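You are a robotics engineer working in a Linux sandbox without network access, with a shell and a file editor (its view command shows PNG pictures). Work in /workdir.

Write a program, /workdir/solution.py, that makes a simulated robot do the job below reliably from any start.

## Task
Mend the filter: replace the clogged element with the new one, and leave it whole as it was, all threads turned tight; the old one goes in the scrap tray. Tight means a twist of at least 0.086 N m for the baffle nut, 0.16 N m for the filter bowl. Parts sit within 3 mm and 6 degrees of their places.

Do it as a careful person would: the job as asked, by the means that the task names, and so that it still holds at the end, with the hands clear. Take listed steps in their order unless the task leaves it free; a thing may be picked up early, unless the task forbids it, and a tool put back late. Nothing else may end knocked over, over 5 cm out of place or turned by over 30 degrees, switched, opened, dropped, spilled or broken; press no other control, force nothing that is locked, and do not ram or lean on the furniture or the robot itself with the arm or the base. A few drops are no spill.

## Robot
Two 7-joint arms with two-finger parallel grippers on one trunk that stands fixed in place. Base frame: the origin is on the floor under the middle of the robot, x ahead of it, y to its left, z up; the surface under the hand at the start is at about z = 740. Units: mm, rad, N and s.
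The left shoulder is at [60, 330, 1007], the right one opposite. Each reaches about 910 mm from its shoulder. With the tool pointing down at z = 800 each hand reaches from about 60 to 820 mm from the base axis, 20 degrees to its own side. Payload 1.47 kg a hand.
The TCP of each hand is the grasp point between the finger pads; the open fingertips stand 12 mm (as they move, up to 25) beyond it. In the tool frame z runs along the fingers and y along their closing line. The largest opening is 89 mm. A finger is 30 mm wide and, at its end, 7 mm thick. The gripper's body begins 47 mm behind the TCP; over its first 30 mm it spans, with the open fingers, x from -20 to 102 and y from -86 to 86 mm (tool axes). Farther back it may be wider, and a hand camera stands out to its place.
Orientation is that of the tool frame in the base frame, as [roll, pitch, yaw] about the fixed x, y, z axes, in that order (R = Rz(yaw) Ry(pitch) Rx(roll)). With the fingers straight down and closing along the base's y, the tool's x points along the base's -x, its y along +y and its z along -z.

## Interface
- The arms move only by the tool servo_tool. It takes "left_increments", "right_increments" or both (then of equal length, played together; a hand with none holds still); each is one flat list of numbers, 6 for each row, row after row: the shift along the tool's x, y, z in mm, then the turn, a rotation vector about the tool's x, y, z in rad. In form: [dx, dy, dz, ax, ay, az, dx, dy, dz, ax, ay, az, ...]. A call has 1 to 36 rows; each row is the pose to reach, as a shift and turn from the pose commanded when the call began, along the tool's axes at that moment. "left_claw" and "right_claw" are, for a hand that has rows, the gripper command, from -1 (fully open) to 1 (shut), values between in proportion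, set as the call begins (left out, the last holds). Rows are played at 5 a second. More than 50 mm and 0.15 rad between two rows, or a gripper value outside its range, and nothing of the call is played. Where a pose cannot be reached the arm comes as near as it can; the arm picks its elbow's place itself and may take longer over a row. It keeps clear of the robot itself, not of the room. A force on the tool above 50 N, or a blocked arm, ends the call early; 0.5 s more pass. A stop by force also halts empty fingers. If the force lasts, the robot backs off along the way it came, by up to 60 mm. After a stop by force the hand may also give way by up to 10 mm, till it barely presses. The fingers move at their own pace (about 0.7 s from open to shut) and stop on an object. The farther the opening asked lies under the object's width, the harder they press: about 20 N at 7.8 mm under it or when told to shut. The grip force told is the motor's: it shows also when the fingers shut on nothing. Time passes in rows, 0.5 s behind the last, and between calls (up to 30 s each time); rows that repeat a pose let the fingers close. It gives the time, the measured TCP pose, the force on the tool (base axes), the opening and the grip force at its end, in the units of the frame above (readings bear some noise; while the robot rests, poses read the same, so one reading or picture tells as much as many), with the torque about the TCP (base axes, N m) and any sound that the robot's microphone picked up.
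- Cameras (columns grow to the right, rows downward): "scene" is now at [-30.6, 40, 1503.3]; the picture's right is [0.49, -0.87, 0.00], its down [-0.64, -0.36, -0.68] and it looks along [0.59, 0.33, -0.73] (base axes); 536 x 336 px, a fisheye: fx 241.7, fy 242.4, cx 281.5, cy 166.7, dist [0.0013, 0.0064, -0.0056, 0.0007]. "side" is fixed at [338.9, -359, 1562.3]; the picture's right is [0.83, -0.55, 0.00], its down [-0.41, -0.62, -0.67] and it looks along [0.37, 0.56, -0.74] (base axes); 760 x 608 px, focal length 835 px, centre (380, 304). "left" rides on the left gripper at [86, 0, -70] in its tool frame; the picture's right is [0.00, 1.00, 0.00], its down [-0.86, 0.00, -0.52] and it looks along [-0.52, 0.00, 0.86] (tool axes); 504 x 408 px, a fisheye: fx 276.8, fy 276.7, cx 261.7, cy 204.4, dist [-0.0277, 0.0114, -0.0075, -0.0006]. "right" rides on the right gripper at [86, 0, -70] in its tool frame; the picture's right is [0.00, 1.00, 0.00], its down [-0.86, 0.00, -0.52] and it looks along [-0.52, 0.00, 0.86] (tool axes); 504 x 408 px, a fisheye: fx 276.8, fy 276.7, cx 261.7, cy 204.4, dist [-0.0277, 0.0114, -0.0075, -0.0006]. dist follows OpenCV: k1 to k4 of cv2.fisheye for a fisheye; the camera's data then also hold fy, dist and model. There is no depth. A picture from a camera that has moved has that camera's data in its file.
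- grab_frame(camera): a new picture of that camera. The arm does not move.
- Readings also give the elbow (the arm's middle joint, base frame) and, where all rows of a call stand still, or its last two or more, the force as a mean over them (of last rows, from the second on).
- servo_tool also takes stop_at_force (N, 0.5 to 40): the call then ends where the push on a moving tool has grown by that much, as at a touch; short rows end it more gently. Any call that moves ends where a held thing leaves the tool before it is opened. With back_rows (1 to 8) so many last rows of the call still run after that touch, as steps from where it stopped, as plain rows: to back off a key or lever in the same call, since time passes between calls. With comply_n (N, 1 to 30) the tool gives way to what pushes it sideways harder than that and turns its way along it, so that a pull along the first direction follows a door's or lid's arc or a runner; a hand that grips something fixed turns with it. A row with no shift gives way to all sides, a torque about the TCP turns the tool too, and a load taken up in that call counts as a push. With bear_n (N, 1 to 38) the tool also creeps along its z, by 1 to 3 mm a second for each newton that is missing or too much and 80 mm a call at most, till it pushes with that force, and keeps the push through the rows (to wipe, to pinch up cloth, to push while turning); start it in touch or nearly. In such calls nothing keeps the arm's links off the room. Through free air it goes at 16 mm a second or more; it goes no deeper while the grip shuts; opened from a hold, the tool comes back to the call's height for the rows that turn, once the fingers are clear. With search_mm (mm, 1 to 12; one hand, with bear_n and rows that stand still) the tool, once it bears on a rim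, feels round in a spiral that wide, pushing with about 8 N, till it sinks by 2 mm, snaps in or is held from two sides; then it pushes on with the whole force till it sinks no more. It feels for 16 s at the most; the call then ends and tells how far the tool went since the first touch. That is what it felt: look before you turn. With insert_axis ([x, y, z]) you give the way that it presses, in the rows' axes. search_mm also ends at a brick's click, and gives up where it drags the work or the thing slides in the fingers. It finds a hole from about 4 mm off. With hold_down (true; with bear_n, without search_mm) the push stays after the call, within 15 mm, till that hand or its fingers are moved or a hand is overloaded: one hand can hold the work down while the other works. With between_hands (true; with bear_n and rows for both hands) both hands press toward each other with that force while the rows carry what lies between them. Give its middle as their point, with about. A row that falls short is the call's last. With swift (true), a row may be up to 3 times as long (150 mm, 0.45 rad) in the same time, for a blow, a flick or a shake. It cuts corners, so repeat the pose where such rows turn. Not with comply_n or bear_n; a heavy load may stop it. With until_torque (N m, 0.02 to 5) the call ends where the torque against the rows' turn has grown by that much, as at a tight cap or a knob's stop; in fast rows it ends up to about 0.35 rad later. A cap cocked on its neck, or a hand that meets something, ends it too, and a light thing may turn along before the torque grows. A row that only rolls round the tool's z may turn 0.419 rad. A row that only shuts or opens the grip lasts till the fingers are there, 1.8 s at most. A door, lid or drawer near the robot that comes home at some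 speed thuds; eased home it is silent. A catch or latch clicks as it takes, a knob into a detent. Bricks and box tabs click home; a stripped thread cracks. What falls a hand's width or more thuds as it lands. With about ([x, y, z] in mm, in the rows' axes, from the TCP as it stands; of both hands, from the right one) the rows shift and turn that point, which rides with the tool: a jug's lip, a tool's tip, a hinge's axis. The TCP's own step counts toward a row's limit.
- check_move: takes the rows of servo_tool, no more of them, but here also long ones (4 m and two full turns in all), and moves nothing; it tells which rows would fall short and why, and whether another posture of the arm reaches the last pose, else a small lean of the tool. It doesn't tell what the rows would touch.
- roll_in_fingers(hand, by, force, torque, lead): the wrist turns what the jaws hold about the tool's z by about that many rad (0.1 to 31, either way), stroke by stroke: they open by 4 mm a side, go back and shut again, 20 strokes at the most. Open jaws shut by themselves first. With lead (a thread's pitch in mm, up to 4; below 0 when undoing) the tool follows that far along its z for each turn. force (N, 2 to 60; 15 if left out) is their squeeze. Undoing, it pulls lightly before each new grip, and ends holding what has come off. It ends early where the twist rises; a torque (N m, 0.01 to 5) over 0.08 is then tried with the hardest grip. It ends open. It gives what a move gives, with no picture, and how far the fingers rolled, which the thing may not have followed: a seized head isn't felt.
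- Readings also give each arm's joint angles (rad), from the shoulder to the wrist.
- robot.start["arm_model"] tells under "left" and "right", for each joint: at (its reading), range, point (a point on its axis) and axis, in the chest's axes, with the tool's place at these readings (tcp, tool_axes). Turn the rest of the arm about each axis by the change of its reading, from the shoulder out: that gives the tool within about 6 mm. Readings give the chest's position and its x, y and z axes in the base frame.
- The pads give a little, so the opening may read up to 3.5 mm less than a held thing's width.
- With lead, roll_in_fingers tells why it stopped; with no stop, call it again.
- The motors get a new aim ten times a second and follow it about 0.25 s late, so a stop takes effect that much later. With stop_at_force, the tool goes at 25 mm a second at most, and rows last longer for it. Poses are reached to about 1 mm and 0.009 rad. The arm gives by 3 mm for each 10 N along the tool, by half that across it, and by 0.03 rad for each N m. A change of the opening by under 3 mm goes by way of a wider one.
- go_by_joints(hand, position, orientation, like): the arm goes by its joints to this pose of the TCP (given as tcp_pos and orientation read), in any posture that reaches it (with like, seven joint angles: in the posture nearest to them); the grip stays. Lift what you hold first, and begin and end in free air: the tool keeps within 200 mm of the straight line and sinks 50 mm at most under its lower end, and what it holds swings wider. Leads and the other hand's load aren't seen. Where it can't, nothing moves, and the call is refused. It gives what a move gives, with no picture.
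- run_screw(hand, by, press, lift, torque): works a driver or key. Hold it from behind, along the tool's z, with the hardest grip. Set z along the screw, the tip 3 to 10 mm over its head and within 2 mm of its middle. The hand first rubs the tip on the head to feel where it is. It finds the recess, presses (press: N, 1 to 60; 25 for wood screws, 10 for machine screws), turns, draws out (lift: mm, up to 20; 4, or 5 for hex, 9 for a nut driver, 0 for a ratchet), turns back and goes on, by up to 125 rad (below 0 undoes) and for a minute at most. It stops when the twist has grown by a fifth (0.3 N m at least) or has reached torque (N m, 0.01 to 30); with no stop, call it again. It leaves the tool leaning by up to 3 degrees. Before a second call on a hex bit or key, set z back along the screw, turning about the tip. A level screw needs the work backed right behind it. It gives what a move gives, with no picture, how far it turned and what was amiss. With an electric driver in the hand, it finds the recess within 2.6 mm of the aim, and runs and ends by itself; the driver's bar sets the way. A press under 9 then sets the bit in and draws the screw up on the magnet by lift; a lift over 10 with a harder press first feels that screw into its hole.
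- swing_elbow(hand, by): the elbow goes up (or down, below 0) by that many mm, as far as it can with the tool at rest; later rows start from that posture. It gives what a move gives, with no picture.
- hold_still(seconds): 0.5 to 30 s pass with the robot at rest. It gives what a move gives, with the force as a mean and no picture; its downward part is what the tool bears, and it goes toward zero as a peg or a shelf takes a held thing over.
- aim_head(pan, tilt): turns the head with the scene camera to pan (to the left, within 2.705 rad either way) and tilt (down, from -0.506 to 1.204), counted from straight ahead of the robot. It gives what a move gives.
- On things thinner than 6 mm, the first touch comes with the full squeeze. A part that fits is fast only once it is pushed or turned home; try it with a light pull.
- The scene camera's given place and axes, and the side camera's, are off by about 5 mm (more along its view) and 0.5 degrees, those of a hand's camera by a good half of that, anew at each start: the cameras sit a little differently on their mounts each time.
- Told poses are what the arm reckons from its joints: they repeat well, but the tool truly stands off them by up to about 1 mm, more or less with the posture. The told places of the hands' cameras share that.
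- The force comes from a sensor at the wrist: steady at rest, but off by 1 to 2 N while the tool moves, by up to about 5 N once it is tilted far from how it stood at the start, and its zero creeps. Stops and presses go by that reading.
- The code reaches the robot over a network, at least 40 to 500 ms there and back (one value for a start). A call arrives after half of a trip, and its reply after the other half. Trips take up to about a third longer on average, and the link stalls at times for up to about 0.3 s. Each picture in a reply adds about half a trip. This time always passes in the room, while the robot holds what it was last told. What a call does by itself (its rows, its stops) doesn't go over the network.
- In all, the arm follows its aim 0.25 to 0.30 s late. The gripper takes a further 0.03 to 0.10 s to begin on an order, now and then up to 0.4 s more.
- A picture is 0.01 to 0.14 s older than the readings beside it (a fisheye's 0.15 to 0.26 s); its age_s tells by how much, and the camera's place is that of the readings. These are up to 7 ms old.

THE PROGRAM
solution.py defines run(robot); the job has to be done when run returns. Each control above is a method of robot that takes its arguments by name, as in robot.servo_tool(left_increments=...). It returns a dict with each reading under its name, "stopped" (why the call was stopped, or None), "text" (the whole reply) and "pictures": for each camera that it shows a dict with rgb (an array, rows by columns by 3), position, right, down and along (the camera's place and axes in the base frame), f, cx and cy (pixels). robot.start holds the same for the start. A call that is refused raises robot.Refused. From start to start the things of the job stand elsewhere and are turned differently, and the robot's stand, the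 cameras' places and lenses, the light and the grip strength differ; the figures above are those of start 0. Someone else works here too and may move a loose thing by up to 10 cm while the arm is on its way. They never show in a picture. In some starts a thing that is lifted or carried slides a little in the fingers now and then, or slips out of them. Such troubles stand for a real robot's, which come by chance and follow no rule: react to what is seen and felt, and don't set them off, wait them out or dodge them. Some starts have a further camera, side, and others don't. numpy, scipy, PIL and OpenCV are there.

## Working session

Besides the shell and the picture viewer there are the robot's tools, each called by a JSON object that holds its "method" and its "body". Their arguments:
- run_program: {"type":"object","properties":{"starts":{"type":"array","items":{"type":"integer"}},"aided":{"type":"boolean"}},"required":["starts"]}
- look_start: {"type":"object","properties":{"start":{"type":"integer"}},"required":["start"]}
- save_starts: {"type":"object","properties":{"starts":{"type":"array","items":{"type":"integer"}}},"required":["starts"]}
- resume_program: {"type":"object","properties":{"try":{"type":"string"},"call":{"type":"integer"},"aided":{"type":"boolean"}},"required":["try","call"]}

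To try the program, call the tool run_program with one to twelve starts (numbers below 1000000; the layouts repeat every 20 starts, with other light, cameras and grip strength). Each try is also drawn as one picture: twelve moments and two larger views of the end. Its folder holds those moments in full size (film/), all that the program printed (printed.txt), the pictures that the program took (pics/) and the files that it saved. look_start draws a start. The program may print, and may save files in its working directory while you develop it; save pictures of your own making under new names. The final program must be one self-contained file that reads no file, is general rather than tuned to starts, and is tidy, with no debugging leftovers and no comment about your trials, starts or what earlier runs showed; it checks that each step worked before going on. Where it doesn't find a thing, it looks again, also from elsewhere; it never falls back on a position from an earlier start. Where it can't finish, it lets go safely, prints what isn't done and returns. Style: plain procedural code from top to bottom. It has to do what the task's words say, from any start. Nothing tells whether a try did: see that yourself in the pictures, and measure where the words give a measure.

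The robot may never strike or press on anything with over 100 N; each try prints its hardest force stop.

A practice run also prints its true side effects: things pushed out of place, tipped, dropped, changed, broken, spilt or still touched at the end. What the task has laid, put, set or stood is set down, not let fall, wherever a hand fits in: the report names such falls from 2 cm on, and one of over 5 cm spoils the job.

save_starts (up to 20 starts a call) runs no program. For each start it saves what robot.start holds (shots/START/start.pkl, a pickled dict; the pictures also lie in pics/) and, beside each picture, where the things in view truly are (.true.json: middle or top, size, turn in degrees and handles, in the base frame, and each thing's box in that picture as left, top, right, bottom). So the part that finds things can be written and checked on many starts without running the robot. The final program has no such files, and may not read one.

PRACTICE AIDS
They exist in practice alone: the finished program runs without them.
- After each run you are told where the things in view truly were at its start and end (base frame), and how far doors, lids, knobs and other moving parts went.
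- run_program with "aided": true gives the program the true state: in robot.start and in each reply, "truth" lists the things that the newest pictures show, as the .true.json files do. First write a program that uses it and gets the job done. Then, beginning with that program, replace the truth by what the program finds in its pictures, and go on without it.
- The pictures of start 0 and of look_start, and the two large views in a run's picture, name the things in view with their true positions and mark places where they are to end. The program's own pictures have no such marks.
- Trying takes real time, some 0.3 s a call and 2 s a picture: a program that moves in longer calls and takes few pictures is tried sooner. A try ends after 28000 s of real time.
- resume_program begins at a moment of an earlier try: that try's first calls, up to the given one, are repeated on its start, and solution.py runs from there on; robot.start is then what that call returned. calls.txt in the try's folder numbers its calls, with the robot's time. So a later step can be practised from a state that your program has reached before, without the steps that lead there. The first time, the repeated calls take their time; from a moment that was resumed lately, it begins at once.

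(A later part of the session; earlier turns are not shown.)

{"method": "run_program", "body": {"starts": [41,42,48,51,53,54,55,36,58,57,59,44], "aided": true}}

```text
start 41: the program ran to its end; ended at 639 s after 300 calls; force stops 0; side effects: none; picture: runs/022_start41/film.png
truly, at the start (base frame, mm): new element middle [465.0, 55.0, 757.0], turned 52.0 degrees; baffle nut middle [548.0, -10.0, 827.0], turned -90.0 degrees; filter bowl middle [548.0, -10.0, 828.0], turned -90.0 degrees; clogged element middle [548.0, -10.0, 801.0], turned -90.0 degrees; scrap tray top [639.0, 139.0, 744.0], turned -62.0 degrees; spares tray middle [478.0, 150.0, 746.0], turned -90.0 degrees; ejector plate middle [393.0, -223.0, 772.0], turned -90.0 degrees; core plate middle [508.0, -213.0, 749.0], turned -90.0 degrees; cavity plate middle [623.0, -213.0, 751.0], turned -90.0 degrees; scrap tray middle [639.0, 139.0, 755.0], turned -62.0 degrees
truly, at the end (base frame, mm): new element middle [548.0, -9.0, 801.0], turned -17.0 degrees; baffle nut middle [548.0, -10.0, 827.0], turned 36.0 degrees; filter bowl middle [548.0, -10.0, 828.0], turned 147.0 degrees; clogged element middle [638.0, 138.0, 761.0], turned -39.0 degrees; scrap tray top [639.0, 139.0, 744.0], turned -62.0 degrees; scrap tray middle [639.0, 139.0, 755.0], turned -62.0 degrees; spares tray middle [478.0, 150.0, 746.0], turned -90.0 degrees; core plate middle [508.0, -213.0, 749.0], turned -90.0 degrees; cavity plate middle [623.0, -213.0, 751.0], turned -90.0 degrees; ejector plate middle [393.0, -223.0, 772.0], turned -90.0 degrees; leaflet middle [903.0, 89.0, 873.0], turned -85.0 degrees; spacer block middle [393.0, -623.0, 757.0], turned -90.0 degrees
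['The filter is mended.'] calls 300 pics 21 {'out': 412, 'F': 7} -0.49 0.0 -0.1 0.53 0.53 M0.17 -0.1 M0.27 0.3

start 42: the program ran to its end; ended at 9 s after 6 calls; force stops 0; side effects: none; picture: runs/022_start42/film.png
truly, at the start (base frame, mm): new element middle [640.0, -1.0, 757.0], turned 135.0 degrees; baffle nut middle [548.0, -10.0, 827.0], turned -90.0 degrees; filter bowl middle [548.0, -10.0, 828.0], turned -90.0 degrees; clogged element middle [548.0, -10.0, 801.0], turned -90.0 degrees; scrap tray top [623.0, 165.0, 744.0], turned -77.0 degrees; ejector plate middle [393.0, -223.0, 772.0], turned -90.0 degrees; core plate middle [508.0, -213.0, 749.0], turned -90.0 degrees; spares tray middle [478.0, 150.0, 746.0], turned -90.0 degrees; scrap tray middle [623.0, 165.0, 755.0], turned -77.0 degrees
truly, at the end (base frame, mm): new element middle [640.0, -1.0, 757.0], turned 135.0 degrees; baffle nut middle [548.0, -10.0, 827.0], turned -90.0 degrees; filter bowl middle [548.0, -10.0, 828.0], turned -90.0 degrees; clogged element middle [548.0, -10.0, 801.0], turned -90.0 degrees; scrap tray top [623.0, 165.0, 744.0], turned -77.0 degrees; ejector plate middle [393.0, -223.0, 772.0], turned -90.0 degrees; spares tray middle [478.0, 150.0, 746.0], turned -90.0 degrees; core plate middle [508.0, -213.0, 749.0], turned -90.0 degrees; scrap tray middle [623.0, 165.0, 755.0], turned -77.0 degrees; spacer block middle [393.0, -623.0, 757.0], turned -90.0 degrees
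['Stopped: stopped (left hand): the arm was blocked (forearm on something outside); the commanded pose is now the measured one. Not done: remove the fil', 'The hand could not be taken clear: row 1 steps farther than a row can; nothing moved.'] calls 5 pics 0 {'out': 0, 'F': 2} the left forearm leant on something, up

start 48: the program ran to its end; ended at 671 s after 313 calls; force stops 0; side effects: none; picture: runs/022_start48/film.png
truly, at the start (base frame, mm): new element middle [611.0, 74.0, 757.0], turned -69.0 degrees; baffle nut middle [498.0, 40.0, 827.0], turned -90.0 degrees; filter bowl middle [498.0, 40.0, 828.0], turned -90.0 degrees; clogged element middle [498.0, 40.0, 801.0], turned -90.0 degrees; scrap tray top [570.0, 212.0, 744.0], turned -98.0 degrees; ejector plate middle [343.0, -173.0, 772.0], turned -90.0 degrees; core plate middle [458.0, -163.0, 749.0], turned -90.0 degrees; cavity plate middle [573.0, -163.0, 751.0], turned -90.0 degrees; spares tray middle [428.0, 200.0, 746.0], turned -90.0 degrees; scrap tray middle [570.0, 212.0, 755.0], turned -98.0 degrees
truly, at the end (base frame, mm): new element middle [498.0, 40.0, 801.0], turned 15.0 degrees; baffle nut middle [498.0, 40.0, 827.0], turned 1.0 degrees; filter bowl middle [498.0, 40.0, 828.0], turned 138.0 degrees; clogged element middle [571.0, 210.0, 761.0], turned -36.0 degrees; scrap tray top [570.0, 212.0, 744.0], turned -98.0 degrees; spares tray middle [428.0, 200.0, 746.0], turned -90.0 degrees; scrap tray middle [570.0, 212.0, 755.0], turned -98.0 degrees; core plate middle [458.0, -163.0, 749.0], turned -90.0 degrees; cavity plate middle [573.0, -163.0, 751.0], turned -90.0 degrees; leaflet middle [762.0, 218.0, 873.0], turned -93.0 degrees;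 ejector plate middle [343.0, -173.0, 772.0], turned -90.0 degrees; spacer block middle [343.0, -573.0, 757.0], turned -90.0 degrees; spacer block middle [343.0, -643.0, 757.0], turned -90.0 degrees
['The filter is mended.'] calls 313 pics 21 {'out': 381, 'F': 7} 0.91 -0.1 -0.1 0.13 0.03 M0.17 -0.4 M0.25 -0.5

start 51: the program ran to its end; ended at 657 s after 345 calls; force stops 0; side effects: none; picture: runs/022_start51/film.png
truly, at the start (base frame, mm): new element middle [738.0, 93.0, 757.0], turned -97.0 degrees; baffle nut middle [648.0, 90.0, 827.0], turned -90.0 degrees; filter bowl middle [648.0, 90.0, 828.0], turned -90.0 degrees; clogged element middle [648.0, 90.0, 801.0], turned -90.0 degrees; scrap tray top [699.0, 233.0, 744.0], turned -95.0 degrees; ejector plate middle [493.0, -123.0, 772.0], turned -90.0 degrees; spares tray middle [578.0, 250.0, 746.0], turned -90.0 degrees; core plate middle [608.0, -113.0, 749.0], turned -90.0 degrees
truly, at the end (base frame, mm): new element middle [647.0, 90.0, 801.0], turned 169.0 degrees; baffle nut middle [648.0, 90.0, 827.0], turned -16.0 degrees; filter bowl middle [648.0, 90.0, 828.0], turned 147.0 degrees; clogged element middle [698.0, 233.0, 761.0], turned -54.0 degrees; scrap tray top [699.0, 233.0, 744.0], turned -95.0 degrees; scrap tray middle [699.0, 233.0, 755.0], turned -95.0 degrees; spares tray middle [578.0, 250.0, 746.0], turned -90.0 degrees; core plate middle [608.0, -113.0, 749.0], turned -90.0 degrees; cavity plate middle [723.0, -113.0, 751.0], turned -90.0 degrees; ejector plate middle [493.0, -123.0, 772.0], turned -90.0 degrees; leaflet middle [928.0, 275.0, 873.0], turned -79.0 degrees; spacer block middle [493.0, -523.0, 757.0], turned -90.0 degrees;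 spacer block middle [493.0, -593.0, 757.0], turned -90.0 degrees
['The filter is mended.'] calls 345 pics 30 {'out': 447, 'F': 6} 1.11 -0.0 -0.3 0.63 lean0.20 0.13 FAIL close_on find(baff err1 tilt0/0) M0.16 -0.6 M0.26 -0.6

start 53: the program ran to its end; ended at 587 s after 307 calls; force stops 0; side effects: none; picture: runs/022_start53/film.png
truly, at the start (base frame, mm): new element middle [484.0, 364.0, 757.0], turned -124.0 degrees; baffle nut middle [448.0, 40.0, 827.0], turned -90.0 degrees; filter bowl middle [448.0, 40.0, 828.0], turned -90.0 degrees; clogged element middle [448.0, 40.0, 801.0], turned -90.0 degrees; scrap tray top [510.0, 253.0, 744.0], turned -69.0 degrees; cavity plate middle [523.0, -163.0, 751.0], turned -90.0 degrees; core plate middle [408.0, -163.0, 749.0], turned -90.0 degrees; spares tray middle [378.0, 200.0, 746.0], turned -90.0 degrees; ejector plate middle [293.0, -173.0, 772.0], turned -90.0 degrees; leaflet middle [747.0, 165.0, 873.0], turned -76.0 degrees; scrap tray middle [510.0, 253.0, 755.0], turned -69.0 degrees
truly, at the end (base frame, mm): new element middle [448.0, 40.0, 801.0], turned -177.0 degrees; baffle nut middle [448.0, 40.0, 827.0], turned 21.0 degrees; filter bowl middle [448.0, 40.0, 828.0], turned 131.0 degrees; clogged element middle [509.0, 251.0, 761.0], turned -6.0 degrees; scrap tray top [510.0, 253.0, 744.0], turned -69.0 degrees; spares tray middle [378.0, 200.0, 746.0], turned -90.0 degrees; core plate middle [408.0, -163.0, 749.0], turned -90.0 degrees; cavity plate middle [523.0, -163.0, 751.0], turned -90.0 degrees; scrap tray middle [510.0, 253.0, 755.0], turned -69.0 degrees; ejector plate middle [293.0, -173.0, 772.0], turned -90.0 degrees; leaflet middle [747.0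, 165.0, 873.0], turned -76.0 degrees; spacer block middle [293.0, -573.0, 757.0], turned -90.0 degrees; spacer block middle [293.0, -643.0, 757.0], turned -90.0 degrees
['The filter is mended.'] calls 307 pics 23 {'out': 396, 'F': 8} -0.39 0.2 -0.2 0.23 0.43 M0.19 -0.3 moved(filter ) M0.25 0.1

start 54: the program ran to its end; ended at 722 s after 340 calls; force stops 0; side effects: none; picture: runs/022_start54/film.png
truly, at the start (base frame, mm): new element middle [734.0, 99.0, 757.0], turned 127.0 degrees; baffle nut middle [598.0, -10.0, 827.0], turned -90.0 degrees; filter bowl middle [598.0, -10.0, 828.0], turned -90.0 degrees; clogged element middle [598.0, -10.0, 801.0], turned -90.0 degrees; scrap tray top [467.0, -46.0, 744.0], turned -172.0 degrees; ejector plate middle [443.0, -223.0, 772.0], turned -90.0 degrees; scrap tray middle [467.0, -46.0, 755.0], turned -172.0 degrees; core plate middle [558.0, -213.0, 749.0], turned -90.0 degrees; spares tray middle [528.0, 150.0, 746.0], turned -90.0 degrees
truly, at the end (base frame, mm): new element middle [598.0, -10.0, 801.0], turned 87.0 degrees; baffle nut middle [598.0, -10.0, 827.0], turned 22.0 degrees; filter bowl middle [598.0, -10.0, 828.0], turned 148.0 degrees; clogged element middle [467.0, -45.0, 761.0], turned -20.0 degrees; scrap tray top [467.0, -46.0, 744.0], turned -172.0 degrees; scrap tray middle [467.0, -46.0, 755.0], turned -172.0 degrees; spares tray middle [528.0, 150.0, 746.0], turned -90.0 degrees; core plate middle [558.0, -213.0, 749.0], turned -90.0 degrees; cavity plate middle [673.0, -213.0, 751.0], turned -90.0 degrees; ejector plate middle [443.0, -223.0, 772.0], turned -90.0 degrees; leaflet middle [944.0, 205.0, 873.0], turned -82.0 degrees; spacer block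 middle [443.0, -623.0, 757.0], turned -90.0 degrees
['The filter is mended.'] calls 340 pics 28 {'out': 452, 'F': 7} -0.49 0.1 0.0 0.33 moved(new ele) moved(new ele) lean0.20 0.43 M0.20 -0.4 M0.27 0.0

start 55: the program ran to its end; ended at 736 s after 323 calls; force stops 0; side effects: none; picture: runs/022_start55/film.png
truly, at the start (base frame, mm): new element middle [356.0, 351.0, 757.0], turned 63.0 degrees; baffle nut middle [448.0, 90.0, 827.0], turned -90.0 degrees; filter bowl middle [448.0, 90.0, 828.0], turned -90.0 degrees; clogged element middle [448.0, 90.0, 801.0], turned -90.0 degrees; scrap tray top [501.0, 281.0, 744.0], turned -94.0 degrees; cavity plate middle [523.0, -113.0, 751.0], turned -90.0 degrees; core plate middle [408.0, -113.0, 749.0], turned -90.0 degrees; spares tray middle [378.0, 250.0, 746.0], turned -90.0 degrees; scrap tray middle [501.0, 281.0, 755.0], turned -94.0 degrees; ejector plate middle [293.0, -123.0, 772.0], turned -90.0 degrees; leaflet middle [757.0, 247.0, 873.0], turned -79.0 degrees
truly, at the end (base frame, mm): new element middle [448.0, 90.0, 801.0], turned -65.0 degrees; baffle nut middle [448.0, 90.0, 827.0], turned 28.0 degrees; filter bowl middle [448.0, 90.0, 828.0], turned 146.0 degrees; clogged element middle [500.0, 281.0, 761.0], turned -42.0 degrees; scrap tray top [501.0, 281.0, 744.0], turned -94.0 degrees; spares tray middle [378.0, 250.0, 746.0], turned -90.0 degrees; scrap tray middle [501.0, 281.0, 755.0], turned -94.0 degrees; core plate middle [408.0, -113.0, 749.0], turned -90.0 degrees; cavity plate middle [523.0, -113.0, 751.0], turned -90.0 degrees; ejector plate middle [293.0, -123.0, 772.0], turned -90.0 degrees; spacer block middle [293.0, -523.0, 757.0], turned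 -90.0 degrees; leaflet middle [757.0, 247.0, 873.0], turned -79.0 degrees; spacer block middle [293.0, -593.0, 757.0], turned -90.0 degrees; pin holder middle [508.0, -583.0, 754.0], turned -90.0 degrees
['The filter is mended.'] calls 323 pics 25 {'out': 435, 'F': 7} -0.29 0.1 -0.5 0.63 lean-0.30 0.43 M0.17 -0.3 M0.27 0.1

start 36: the program ran to its end; ended at 582 s after 305 calls; force stops 0; side effects: none; picture: runs/022_start36/film.png
truly, at the start (base frame, mm): new element middle [388.0, 67.0, 757.0], turned -114.0 degrees; baffle nut middle [448.0, 90.0, 827.0], turned -90.0 degrees; filter bowl middle [448.0, 90.0, 828.0], turned -90.0 degrees; clogged element middle [448.0, 90.0, 801.0], turned -90.0 degrees; scrap tray top [521.0, 223.0, 744.0], turned -97.0 degrees; core plate middle [408.0, -113.0, 749.0], turned -90.0 degrees; ejector plate middle [293.0, -123.0, 772.0], turned -90.0 degrees; cavity plate middle [523.0, -113.0, 751.0], turned -90.0 degrees; scrap tray middle [521.0, 223.0, 755.0], turned -97.0 degrees; spares tray middle [378.0, 250.0, 746.0], turned -90.0 degrees; leaflet middle [732.0, 247.0, 873.0], turned -94.0 degrees
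truly, at the end (base frame, mm): new element middle [448.0, 91.0, 801.0], turned -96.0 degrees; baffle nut middle [448.0, 90.0, 827.0], turned 25.0 degrees; filter bowl middle [448.0, 90.0, 828.0], turned -167.0 degrees; clogged element middle [520.0, 223.0, 761.0], turned -37.0 degrees; scrap tray top [521.0, 223.0, 744.0], turned -97.0 degrees; scrap tray middle [521.0, 223.0, 755.0], turned -97.0 degrees; spares tray middle [378.0, 250.0, 746.0], turned -90.0 degrees; core plate middle [408.0, -113.0, 749.0], turned -90.0 degrees; cavity plate middle [523.0, -113.0, 751.0], turned -90.0 degrees; ejector plate middle [293.0, -123.0, 772.0], turned -90.0 degrees; leaflet middle [732.0, 247.0, 873.0], turned -94.0 degrees; spacer block middle [293.0, -523.0, 757.0], turned -90.0 degrees; spacer block middle [293.0, -593.0, 757.0], turned -90.0 degrees; pin holder middle [508.0, -583.0, 754.0], turned -90.0 degrees
['The filter is mended.'] calls 305 pics 21 {'out': 416, 'F': 7} -0.19 -0.1 -0.3 0.23 0.43 M0.20 -0.1 M0.25 0.3

start 58: the program ran to its end; ended at 598 s after 306 calls; force stops 0; side effects: none; picture: runs/022_start58/film.png
truly, at the start (base frame, mm): new element middle [433.0, 52.0, 757.0], turned 59.0 degrees; baffle nut middle [548.0, -10.0, 827.0], turned -90.0 degrees; filter bowl middle [548.0, -10.0, 828.0], turned -90.0 degrees; clogged element middle [548.0, -10.0, 801.0], turned -90.0 degrees; scrap tray top [603.0, 207.0, 744.0], turned -78.0 degrees; spares tray middle [478.0, 150.0, 746.0], turned -90.0 degrees; ejector plate middle [393.0, -223.0, 772.0], turned -90.0 degrees; scrap tray middle [603.0, 207.0, 755.0], turned -78.0 degrees; core plate middle [508.0, -213.0, 749.0], turned -90.0 degrees
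truly, at the end (base frame, mm): new element middle [548.0, -10.0, 801.0], turned 73.0 degrees; baffle nut middle [548.0, -10.0, 827.0], turned 33.0 degrees; filter bowl middle [548.0, -10.0, 828.0], turned 139.0 degrees; clogged element middle [603.0, 206.0, 761.0], turned -22.0 degrees; scrap tray top [603.0, 207.0, 744.0], turned -78.0 degrees; spares tray middle [478.0, 150.0, 746.0], turned -90.0 degrees; core plate middle [508.0, -213.0, 749.0], turned -90.0 degrees; cavity plate middle [623.0, -213.0, 751.0], turned -90.0 degrees; scrap tray middle [603.0, 207.0, 755.0], turned -78.0 degrees; leaflet middle [840.0, 122.0, 873.0], turned -82.0 degrees; ejector plate middle [393.0, -223.0, 772.0], turned -90.0 degrees; spacer block middle [393.0, -623.0, 757.0], turned -90.0 degrees
['The filter is mended.'] calls 306 pics 23 {'out': 432, 'F': 4} 0.01 0.1 -0.2 0.53 moved(new ele) 0.53 M0.17 -0.2 M0.25 0.3

start 57: the program ran to its end; ended at 34 s after 17 calls; force stops 0; side effects: none; picture: runs/022_start57/film.png
truly, at the start (base frame, mm): new element middle [553.0, 117.0, 757.0], turned 93.0 degrees; baffle nut middle [648.0, 90.0, 827.0], turned -90.0 degrees; filter bowl middle [648.0, 90.0, 828.0], turned -90.0 degrees; clogged element middle [648.0, 90.0, 801.0], turned -90.0 degrees; scrap tray top [726.0, 236.0, 744.0], turned -102.0 degrees; ejector plate middle [493.0, -123.0, 772.0], turned -90.0 degrees; core plate middle [608.0, -113.0, 749.0], turned -90.0 degrees
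truly, at the end (base frame, mm): new element middle [553.0, 117.0, 757.0], turned 93.0 degrees; baffle nut middle [648.0, 90.0, 827.0], turned -90.0 degrees; filter bowl middle [648.0, 90.0, 828.0], turned -90.0 degrees; clogged element middle [648.0, 90.0, 801.0], turned -90.0 degrees; scrap tray top [726.0, 236.0, 744.0], turned -102.0 degrees; spares tray middle [578.0, 250.0, 746.0], turned -90.0 degrees; scrap tray middle [726.0, 236.0, 755.0], turned -102.0 degrees; leaflet middle [948.0, 170.0, 873.0], turned -91.0 degrees; spacer block middle [493.0, -523.0, 757.0], turned -90.0 degrees; core plate middle [608.0, -113.0, 749.0], turned -90.0 degrees; cavity plate middle [723.0, -113.0, 751.0], turned -90.0 degrees; ejector plate middle [493.0, -123.0, 772.0], turned -90.0 degrees; spacer block middle [493.0, -593.0, 757.0], turned -90.0 degrees
['Stopped: the arm has no safe way there. Not done: remove the filter bowl, remove the baffle nut, discard the clogged element, install the new element,'] calls 17 pics 1 {'out': 0, 'F': 1}

start 59: the program ran to its end; ended at 593 s after 298 calls; force stops 0; side effects: none; picture: runs/022_start59/film.png
truly, at the start (base frame, mm): new element middle [657.0, 57.0, 757.0], turned 88.0 degrees; baffle nut middle [548.0, 40.0, 827.0], turned -90.0 degrees; filter bowl middle [548.0, 40.0, 828.0], turned -90.0 degrees; clogged element middle [548.0, 40.0, 801.0], turned -90.0 degrees; scrap tray top [620.0, 230.0, 744.0], turned -113.0 degrees; core plate middle [508.0, -163.0, 749.0], turned -90.0 degrees; ejector plate middle [393.0, -173.0, 772.0], turned -90.0 degrees; cavity plate middle [623.0, -163.0, 751.0], turned -90.0 degrees; spares tray middle [478.0, 200.0, 746.0], turned -90.0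 degrees
truly, at the end (base frame, mm): new element middle [548.0, 40.0, 801.0], turned 47.0 degrees; baffle nut middle [548.0, 40.0, 827.0], turned 93.0 degrees; filter bowl middle [548.0, 40.0, 828.0], turned 148.0 degrees; clogged element middle [620.0, 229.0, 761.0], turned -47.0 degrees; scrap tray top [620.0, 230.0, 744.0], turned -113.0 degrees; spares tray middle [478.0, 200.0, 746.0], turned -90.0 degrees; scrap tray middle [620.0, 230.0, 755.0], turned -113.0 degrees; core plate middle [508.0, -163.0, 749.0], turned -90.0 degrees; cavity plate middle [623.0, -163.0, 751.0], turned -90.0 degrees; ejector plate middle [393.0, -173.0, 772.0], turned -90.0 degrees; leaflet middle [878.0, 133.0, 873.0], turned -93.0 degrees; spacer block middle [393.0, -573.0, 757.0], turned -90.0 degrees; spacer block middle [393.0, -643.0, 757.0], turned -90.0 degrees
['The filter is mended.'] calls 298 pics 21 {'out': 368, 'F': 5} -0.49 0.2 -0.2 0.43 0.53 M0.20 -0.3 M0.28 0.1

start 44: the program ran to its end; ended at 555 s after 295 calls; force stops 0; side effects: none; picture: runs/022_start44/film.png
truly, at the start (base frame, mm): new element middle [466.0, -22.0, 757.0], turned 116.0 degrees; baffle nut middle [548.0, -10.0, 827.0], turned -90.0 degrees; filter bowl middle [548.0, -10.0, 828.0], turned -90.0 degrees; clogged element middle [548.0, -10.0, 801.0], turned -90.0 degrees; scrap tray top [622.0, 168.0, 744.0], turned -118.0 degrees; ejector plate middle [393.0, -223.0, 772.0], turned -90.0 degrees; core plate middle [508.0, -213.0, 749.0], turned -90.0 degrees; cavity plate middle [623.0, -213.0, 751.0], turned -90.0 degrees; spares tray middle [478.0, 150.0, 746.0], turned -90.0 degrees
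truly, at the end (base frame, mm): new element middle [548.0, -10.0, 801.0], turned 122.0 degrees; baffle nut middle [548.0, -10.0, 827.0], turned 37.0 degrees; filter bowl middle [548.0, -10.0, 828.0], turned 155.0 degrees; clogged element middle [622.0, 166.0, 761.0], turned -48.0 degrees; scrap tray top [622.0, 168.0, 744.0], turned -118.0 degrees; spares tray middle [478.0, 150.0, 746.0], turned -90.0 degrees; scrap tray middle [622.0, 168.0, 755.0], turned -118.0 degrees; core plate middle [508.0, -213.0, 749.0], turned -90.0 degrees; cavity plate middle [623.0, -213.0, 751.0], turned -90.0 degrees; ejector plate middle [393.0, -223.0, 772.0], turned -90.0 degrees; leaflet middle [820.0, 193.0, 873.0], turned -87.0 degrees; spacer block middle [393.0, -623.0, 757.0], turned -90.0 degrees
['The filter is mended.'] calls 295 pics 21 {'out': 370, 'F': 5} -0.09 -0.1 -0.1 0.43 0.53 M0.18 -0.2 M0.25 0.0
```

```bash
cd /workdir; cut -c1-330 runs/022_start42/log.txt; echo; cut -c1-260 runs/022_start57/log.txt
```

```text
> survey
 #1 servo {'right_inc': '[72]'} t 3.0 [491.8, 290.0, 397.7] y0.00 F [-0.1, 0.1, 0.1] M 0.0 w 88.7 q [ 0.5 -0.1 -3. ] [212, 511, 399]  
 > travel [470.0, 60.0, 330.0, 0.32, 0.0]
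  #2 go_by {'like': '[7]'} t 4.8 [491.8, 289.7, 397.6] y-0.00 F [0.1, 0.0, 0.2] M 0.0 w 88.7 q [ 0.4 -0.1 -3. ] [205, 507, 398]  
  #3 go_by {'like': '[7]'} t 6.1 [491.6, 289.7, 398.0] y-0.00 F [0.1, 0.1, 0.1] M 0.0 w 88.7 q [ 0.1 -0.1 -3.1] [195, 497, 396]  
  #4 go_by {'like': '[7]'} t 6.9 [491.6, 289.7, 398.2] y-0.00 F [0.0, 0.1, 0.2] M 0.01 w 88.7 q [ 0.1 -0.1 -3. ] [195, 497, 396]  
  #5 go_by {'like': '[7]'} t 9.1 [398.0, 235.3, 366.7] y0.62 F [1.2, 0.1, -1.5] M 0.1 w 88.7 q [-1.   0.2 -2. ] [259, 526, 350]  ft hand): the arm was blocked (forearm on something outside); th
    X ['the left forearm leant on something, up to 113 N']
Stopped: stopped (left hand): the arm was blocked (forearm on something outside); the commanded pose is now the measured one. Not done: remove the filter bowl, remove the baffle nut, discard the clogged element, install the new element, install the baffle nut, install the filter bowl
> withdraw
The hand could not be taken clear: row 1 steps farther than a row can; nothing moved.

> survey
 #1 servo {'right_inc': '[72]'} t 3.1 [357.4, 294.0, 412.3] y0.00 F [0.1, 0.2, 0.1] M 0.01 w 88.7 q [-0.9 -0.8  2.8] [249, 319, 358]  
 > travel [470.0, 60.0, 330.0, 0.32, 0.0]
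  #2 servo {'left_incr': '[72]'} t 7.1 [385.5, 235.1, 391.8] y-1.49 F [-0.3, 0.0, 0.0] M 0.0 w 88.7 q [-0.5 -0.6  1.6] [211, 414, 332]  
  #3 go_by {'like': '[7]'} t 8.4 [385.1, 235.4, 392.0] y-1.49 F [0.0, -0.1, -0.4] M 0.0 w 88.7 q [-0.8 -0.7  1.5] [240, 341, 318]  
  #4 servo {'left_incr': '[72]'} t 11.6 [414.4, 177.1, 371.4] y-2.98 F [-0.1, 0.0, -0.3] M 0.01 w 88.7 q [-0.5 -0.4  0.3] [210, 425, 287]  
  #5 go_by {'like': '[7]'} t 13.0 [414.1, 176.7, 371.0] y-2.98 F [-0.2, -0.1, -0.1] M 0.0 w 88.7 q [-0.8 -0.6  0.1] [239, 358, 275]  
  #6 servo {'left_incr': '[72]'} t 16.1 [441.4, 118.3, 350.5] y1.81 F [-0.2, -0.2, -0.1] M -0.01 w 88.7 q [-0.6 -0.3 -1. ] [216, 428, 236]  
  #7 go_by {'like': '[7]'} t 17.3 [441.6, 118.6, 350.6] y1.81 F [-0.1, 0.1, 0.1] M -0.01 w 88.7 q [-0.7 -0.3 -1. ] [222, 419, 235]  
  #8 go_by {'like': '[7]'} t 18.6 [441.8, 118.2, 350.7] y1.81 F [0.0, 0.1, -0.1] M 0.0 w 88.7 q [-1.  -0.5 -1.2] [253, 353, 225]  
  #9 servo {'left_incr': '[72]'} t 21.8 [470.5, 60.4, 330.2] y0.32 F [0.0, 0.3, 0.0] M 0.0 w 88.7 q [-1.3 -0.2 -2.4] [290, 407, 183]  
 #10 PIC 0 [('new', [553, 117, 757], 0), ('baf', [648, 90, 827], 0), ('fil', [648, 90, 828], 0), ('clo', [648, 90, 801], 0), ('scr', [726, 236, 755], 0)]
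 > best_fit filter [80] [1] [6]
 < best_fit (([649.99, 86.49, -2.54], '..'), 0.82) 0.0
 > travel [655.69, 258.21, 290.0, 0.68, 0.0]
  #11 servo {'left_incr': '[24]'} t 25.4 [563.1, 158.2, 309.5] y0.50 F [-0.1, -0.1, 0.0] M 0.0 w 88.7 q [-1.8 -0.4 -2.6] [361, 369, 262]  
  #12 go_by {'like': '[7]'} t 26.8 [562.6, 158.3, 309.9] y0.50 F [0.0, 0.0, -0.1] M -0.01 w 88.7 q [-1.8 -0.5 -2.6] [356, 353, 260]  
  #13 go_by {'like': '[7]'} t 28.8 [562.9, 159.1, 310.5] y0.50 F [-0.1, -0.1, -0.2] M 0.0 w 88.7 q [-1.7 -0.7 -2.8] [352, 273, 244]  
  #14 servo {'left_incr': '[12]'} t 30.0 [609.3, 208.0, 299.1] y0.59 F [-0.2, -0.5, -0.1] M -0.01 w 88.7 q [-2.  -0.8 -2.8] [385, 286, 287]  
  #15 go_by {'like': '[7]'} t 31.4 [609.1, 208.4, 300.5] y0.59 F [-0.1, 0.0, 0.0] M 0.0 w 88.7 q [-2.  -0.8 -2.8] [384, 274, 286]  
  #16 servo {'left_incr': '[6]'} t 32.4 [621.4, 221.1, 296.9] y0.61 F [-0.1, 0.0, 0.0] M 0.0 w 88.7 q [-2.1 -0.8 -2.8] [393, 278, 294]  
Stopped: the arm has no safe way there. Not done: remove the filter bowl, remove the baffle nut, discard the clogged element, install the new element, install the baffle nut, install the filter bowl
> withdraw
 #17 servo {'left_incr': '[12]', 'left_claw': -1.0} t 33.6 [621.3, 220.7, 249.3] y0.61 F [-0.2, 0.1, 0.0] M 0.0 w 88.7 q [-2.  -0.9 -2.8] [387, 264, 291]  
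```

View /workdir/runs/022_start42/film.png

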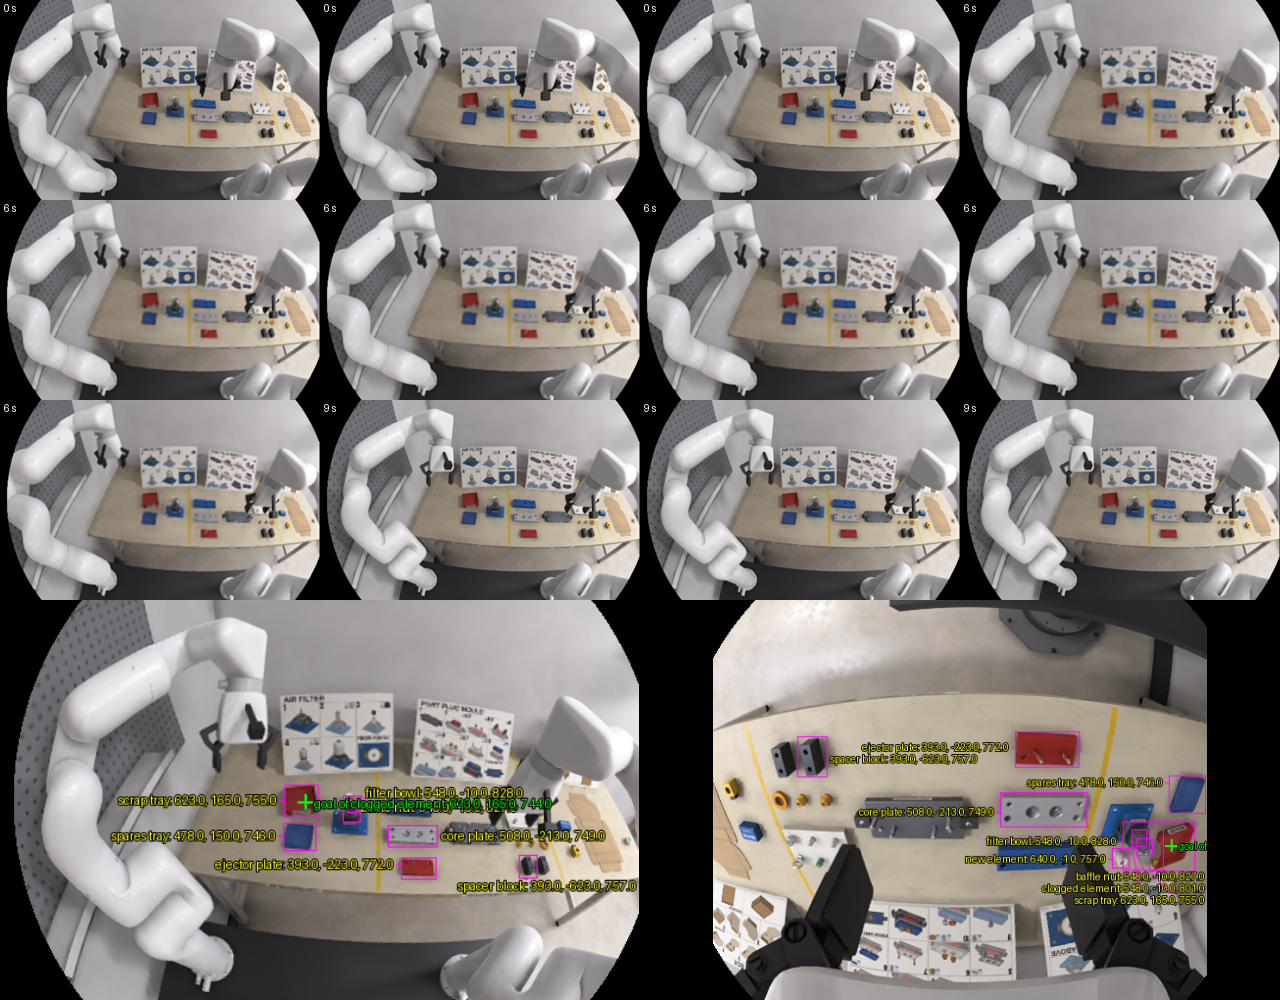

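```bash
cd /workdir; ls shots | tr '\n' ' '; cat dev/fake.py; cat runs/022_start42/calls.txt | cut -c1-400
```

```text
0 1 10 11 12 13 14 15 16 17 18 19 2 3 4 5 6 7 8 9 import sys; sys.path.insert(0,'dev')
from vis import *
from scipy import ndimage
from scipy.spatial.transform import Rotation as R
S=sol(); st=S.state; mx={}
def setq(q):
    P,A,t,T=S.arm_chain(q); st.now={'left_joint angles':q,'left_width':40,'left_tcp_pos':t+st.origin,'left_orientation':R.from_matrix(T).as_euler('xyz'),'stopped':None}; st.aim=(t,T); mx['s']=max(mx.get('s',0),S.strain(q)); return st.now
def glide(goal,step=40,**k):
    for p in np.linspace(S.here(),goal,7)[1:]: setq(S.follow(st.now['left_joint angles'],p)[0])
S.glide=glide
class Rb:
    def go_by_joints(s,like,**k): return setq(np.array(like))
rng=np.random.default_rng(1); N=int(sys.argv[1])
for run in sys.argv[2:]:
    run=run.split('/')[-1]; L,V=session(S,run); st.robot=Rb(); st.held=None
    for i in range(8): S.carve(V(i))
    base=next(e['places'] for e in L if len(e['places'])==6); bad=[]; lean=0; mx.clear()
    for name in(S.NEW,S.NUT,S.BOWL):
        st.places=dict(base); room=ndimage.distance_transform_edt(S.on_bench()&(S.height_map(name)==0))*4
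        d=S.distance_from(base[name][0]); C=S.GRID[(room>S.PARTS[name].radius+6)&(d<100)&(d>30)]
        for xy in C[rng.choice(len(C),N)]:
            st.places=dict(base); st.places[name]=(np.r_[xy,base[name][0][2]],np.eye(3))
            p=S.on_axis(170); h=S.bearing(p); setq(S.follow(np.array([-h,.2,0,2,0,.9,p[3]-np.pi-h])+.4*S.TUCK,p)[0])
            try:
                pose=S.plan_grip(name,[]); S.travel(pose); glide(pose); lean+=pose[4]!=0
                S.travel(S.on_axis(170,S.STROKE),then=S.whole_stroke(S.BOWL)[::-1])
                if mx['s']>150: bad.append((name[:3],pose.round(1).tolist(),round(mx.pop('s'))))
            except S.Stuck as e: bad.append((name[:3],xy.astype(int).tolist(),str(e)[4:8]))
        base={k:v for k,v in base.items() if k!=name}
    print(run,base[S.FILTER][0][:2].round(),'leans',lean,'maxstrain',round(mx.get('s',0)),len(bad),bad,flush=True)
if N==12:
  for s in range(20):
    s0=pickle.load(open(f'shots/{s}/start.pkl','rb')); st.wall=535; st.front=400; st.places={}; st.empty[:]=False; st.arm={k:np.array(v) for k,v in s0['arm_model']['left'].items()}
    mx.clear(); setq(np.array(s0['left_joint angles'])); a=mx['s']; xy=S.within_reach(np.array([470,60.]),450,600)
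    try: S.travel(np.r_[xy,330,S.bearing(xy)+.9,0]); print(s,round(a),round(mx['s']),end=' | ')
    except S.Stuck as e: print(s,round(a),'STUCK',end=' | ')
1 3.0 s servo_tool
2 4.8 s go_by_joints
3 6.1 s go_by_joints
4 6.9 s go_by_joints
5 9.1 s go_by_joints
```

{"method": "save_starts", "body": {"starts": [42,57,60,61,62,63,64,65,66,67,68,69,70,71,72,73,74,75,76,77]}}

```text
shots/42: start.pkl, pics/000_scene.true.json, pics/000_right.true.json, pics/000_left.true.json, pics/000_side.true.json
shots/57: start.pkl, pics/000_scene.true.json, pics/000_right.true.json, pics/000_left.true.json, pics/000_side.true.json
shots/60: start.pkl, pics/000_scene.true.json, pics/000_right.true.json, pics/000_left.true.json, pics/000_side.true.json
shots/61: start.pkl, pics/000_scene.true.json, pics/000_right.true.json, pics/000_left.true.json, pics/000_side.true.json
shots/62: start.pkl, pics/000_scene.true.json, pics/000_right.true.json, pics/000_left.true.json, pics/000_side.true.json
shots/63: start.pkl, pics/000_scene.true.json, pics/000_right.true.json, pics/000_left.true.json, pics/000_side.true.json
shots/64: start.pkl, pics/000_scene.true.json, pics/000_right.true.json, pics/000_left.true.json, pics/000_side.true.json
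shots/65: start.pkl, pics/000_scene.true.json, pics/000_right.true.json, pics/000_left.true.json, pics/000_side.true.json
shots/66: start.pkl, pics/000_scene.true.json, pics/000_right.true.json, pics/000_left.true.json, pics/000_side.true.json
shots/67: start.pkl, pics/000_scene.true.json, pics/000_right.true.json, pics/000_left.true.json, pics/000_side.true.json
shots/68: start.pkl, pics/000_scene.true.json, pics/000_right.true.json, pics/000_left.true.json, pics/000_side.true.json
shots/69: start.pkl, pics/000_scene.true.json, pics/000_right.true.json, pics/000_left.true.json, pics/000_side.true.json
shots/70: start.pkl, pics/000_scene.true.json, pics/000_right.true.json, pics/000_left.true.json, pics/000_side.true.json
shots/71: start.pkl, pics/000_scene.true.json, pics/000_right.true.json, pics/000_left.true.json, pics/000_side.true.json
shots/72: start.pkl, pics/000_scene.true.json, pics/000_right.true.json, pics/000_left.true.json, pics/000_side.true.json
shots/73: start.pkl, pics/000_scene.true.json, pics/000_right.true.json, pics/000_left.true.json, pics/000_side.true.json
shots/74: start.pkl, pics/000_scene.true.json, pics/000_right.true.json, pics/000_left.true.json, pics/000_side.true.json
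shots/75: start.pkl, pics/000_scene.true.json, pics/000_right.true.json, pics/000_left.true.json, pics/000_side.true.json
shots/76: start.pkl, pics/000_scene.true.json, pics/000_right.true.json, pics/000_left.true.json, pics/000_side.true.json
shots/77: start.pkl, pics/000_scene.true.json, pics/000_right.true.json, pics/000_left.true.json, pics/000_side.true.json
```

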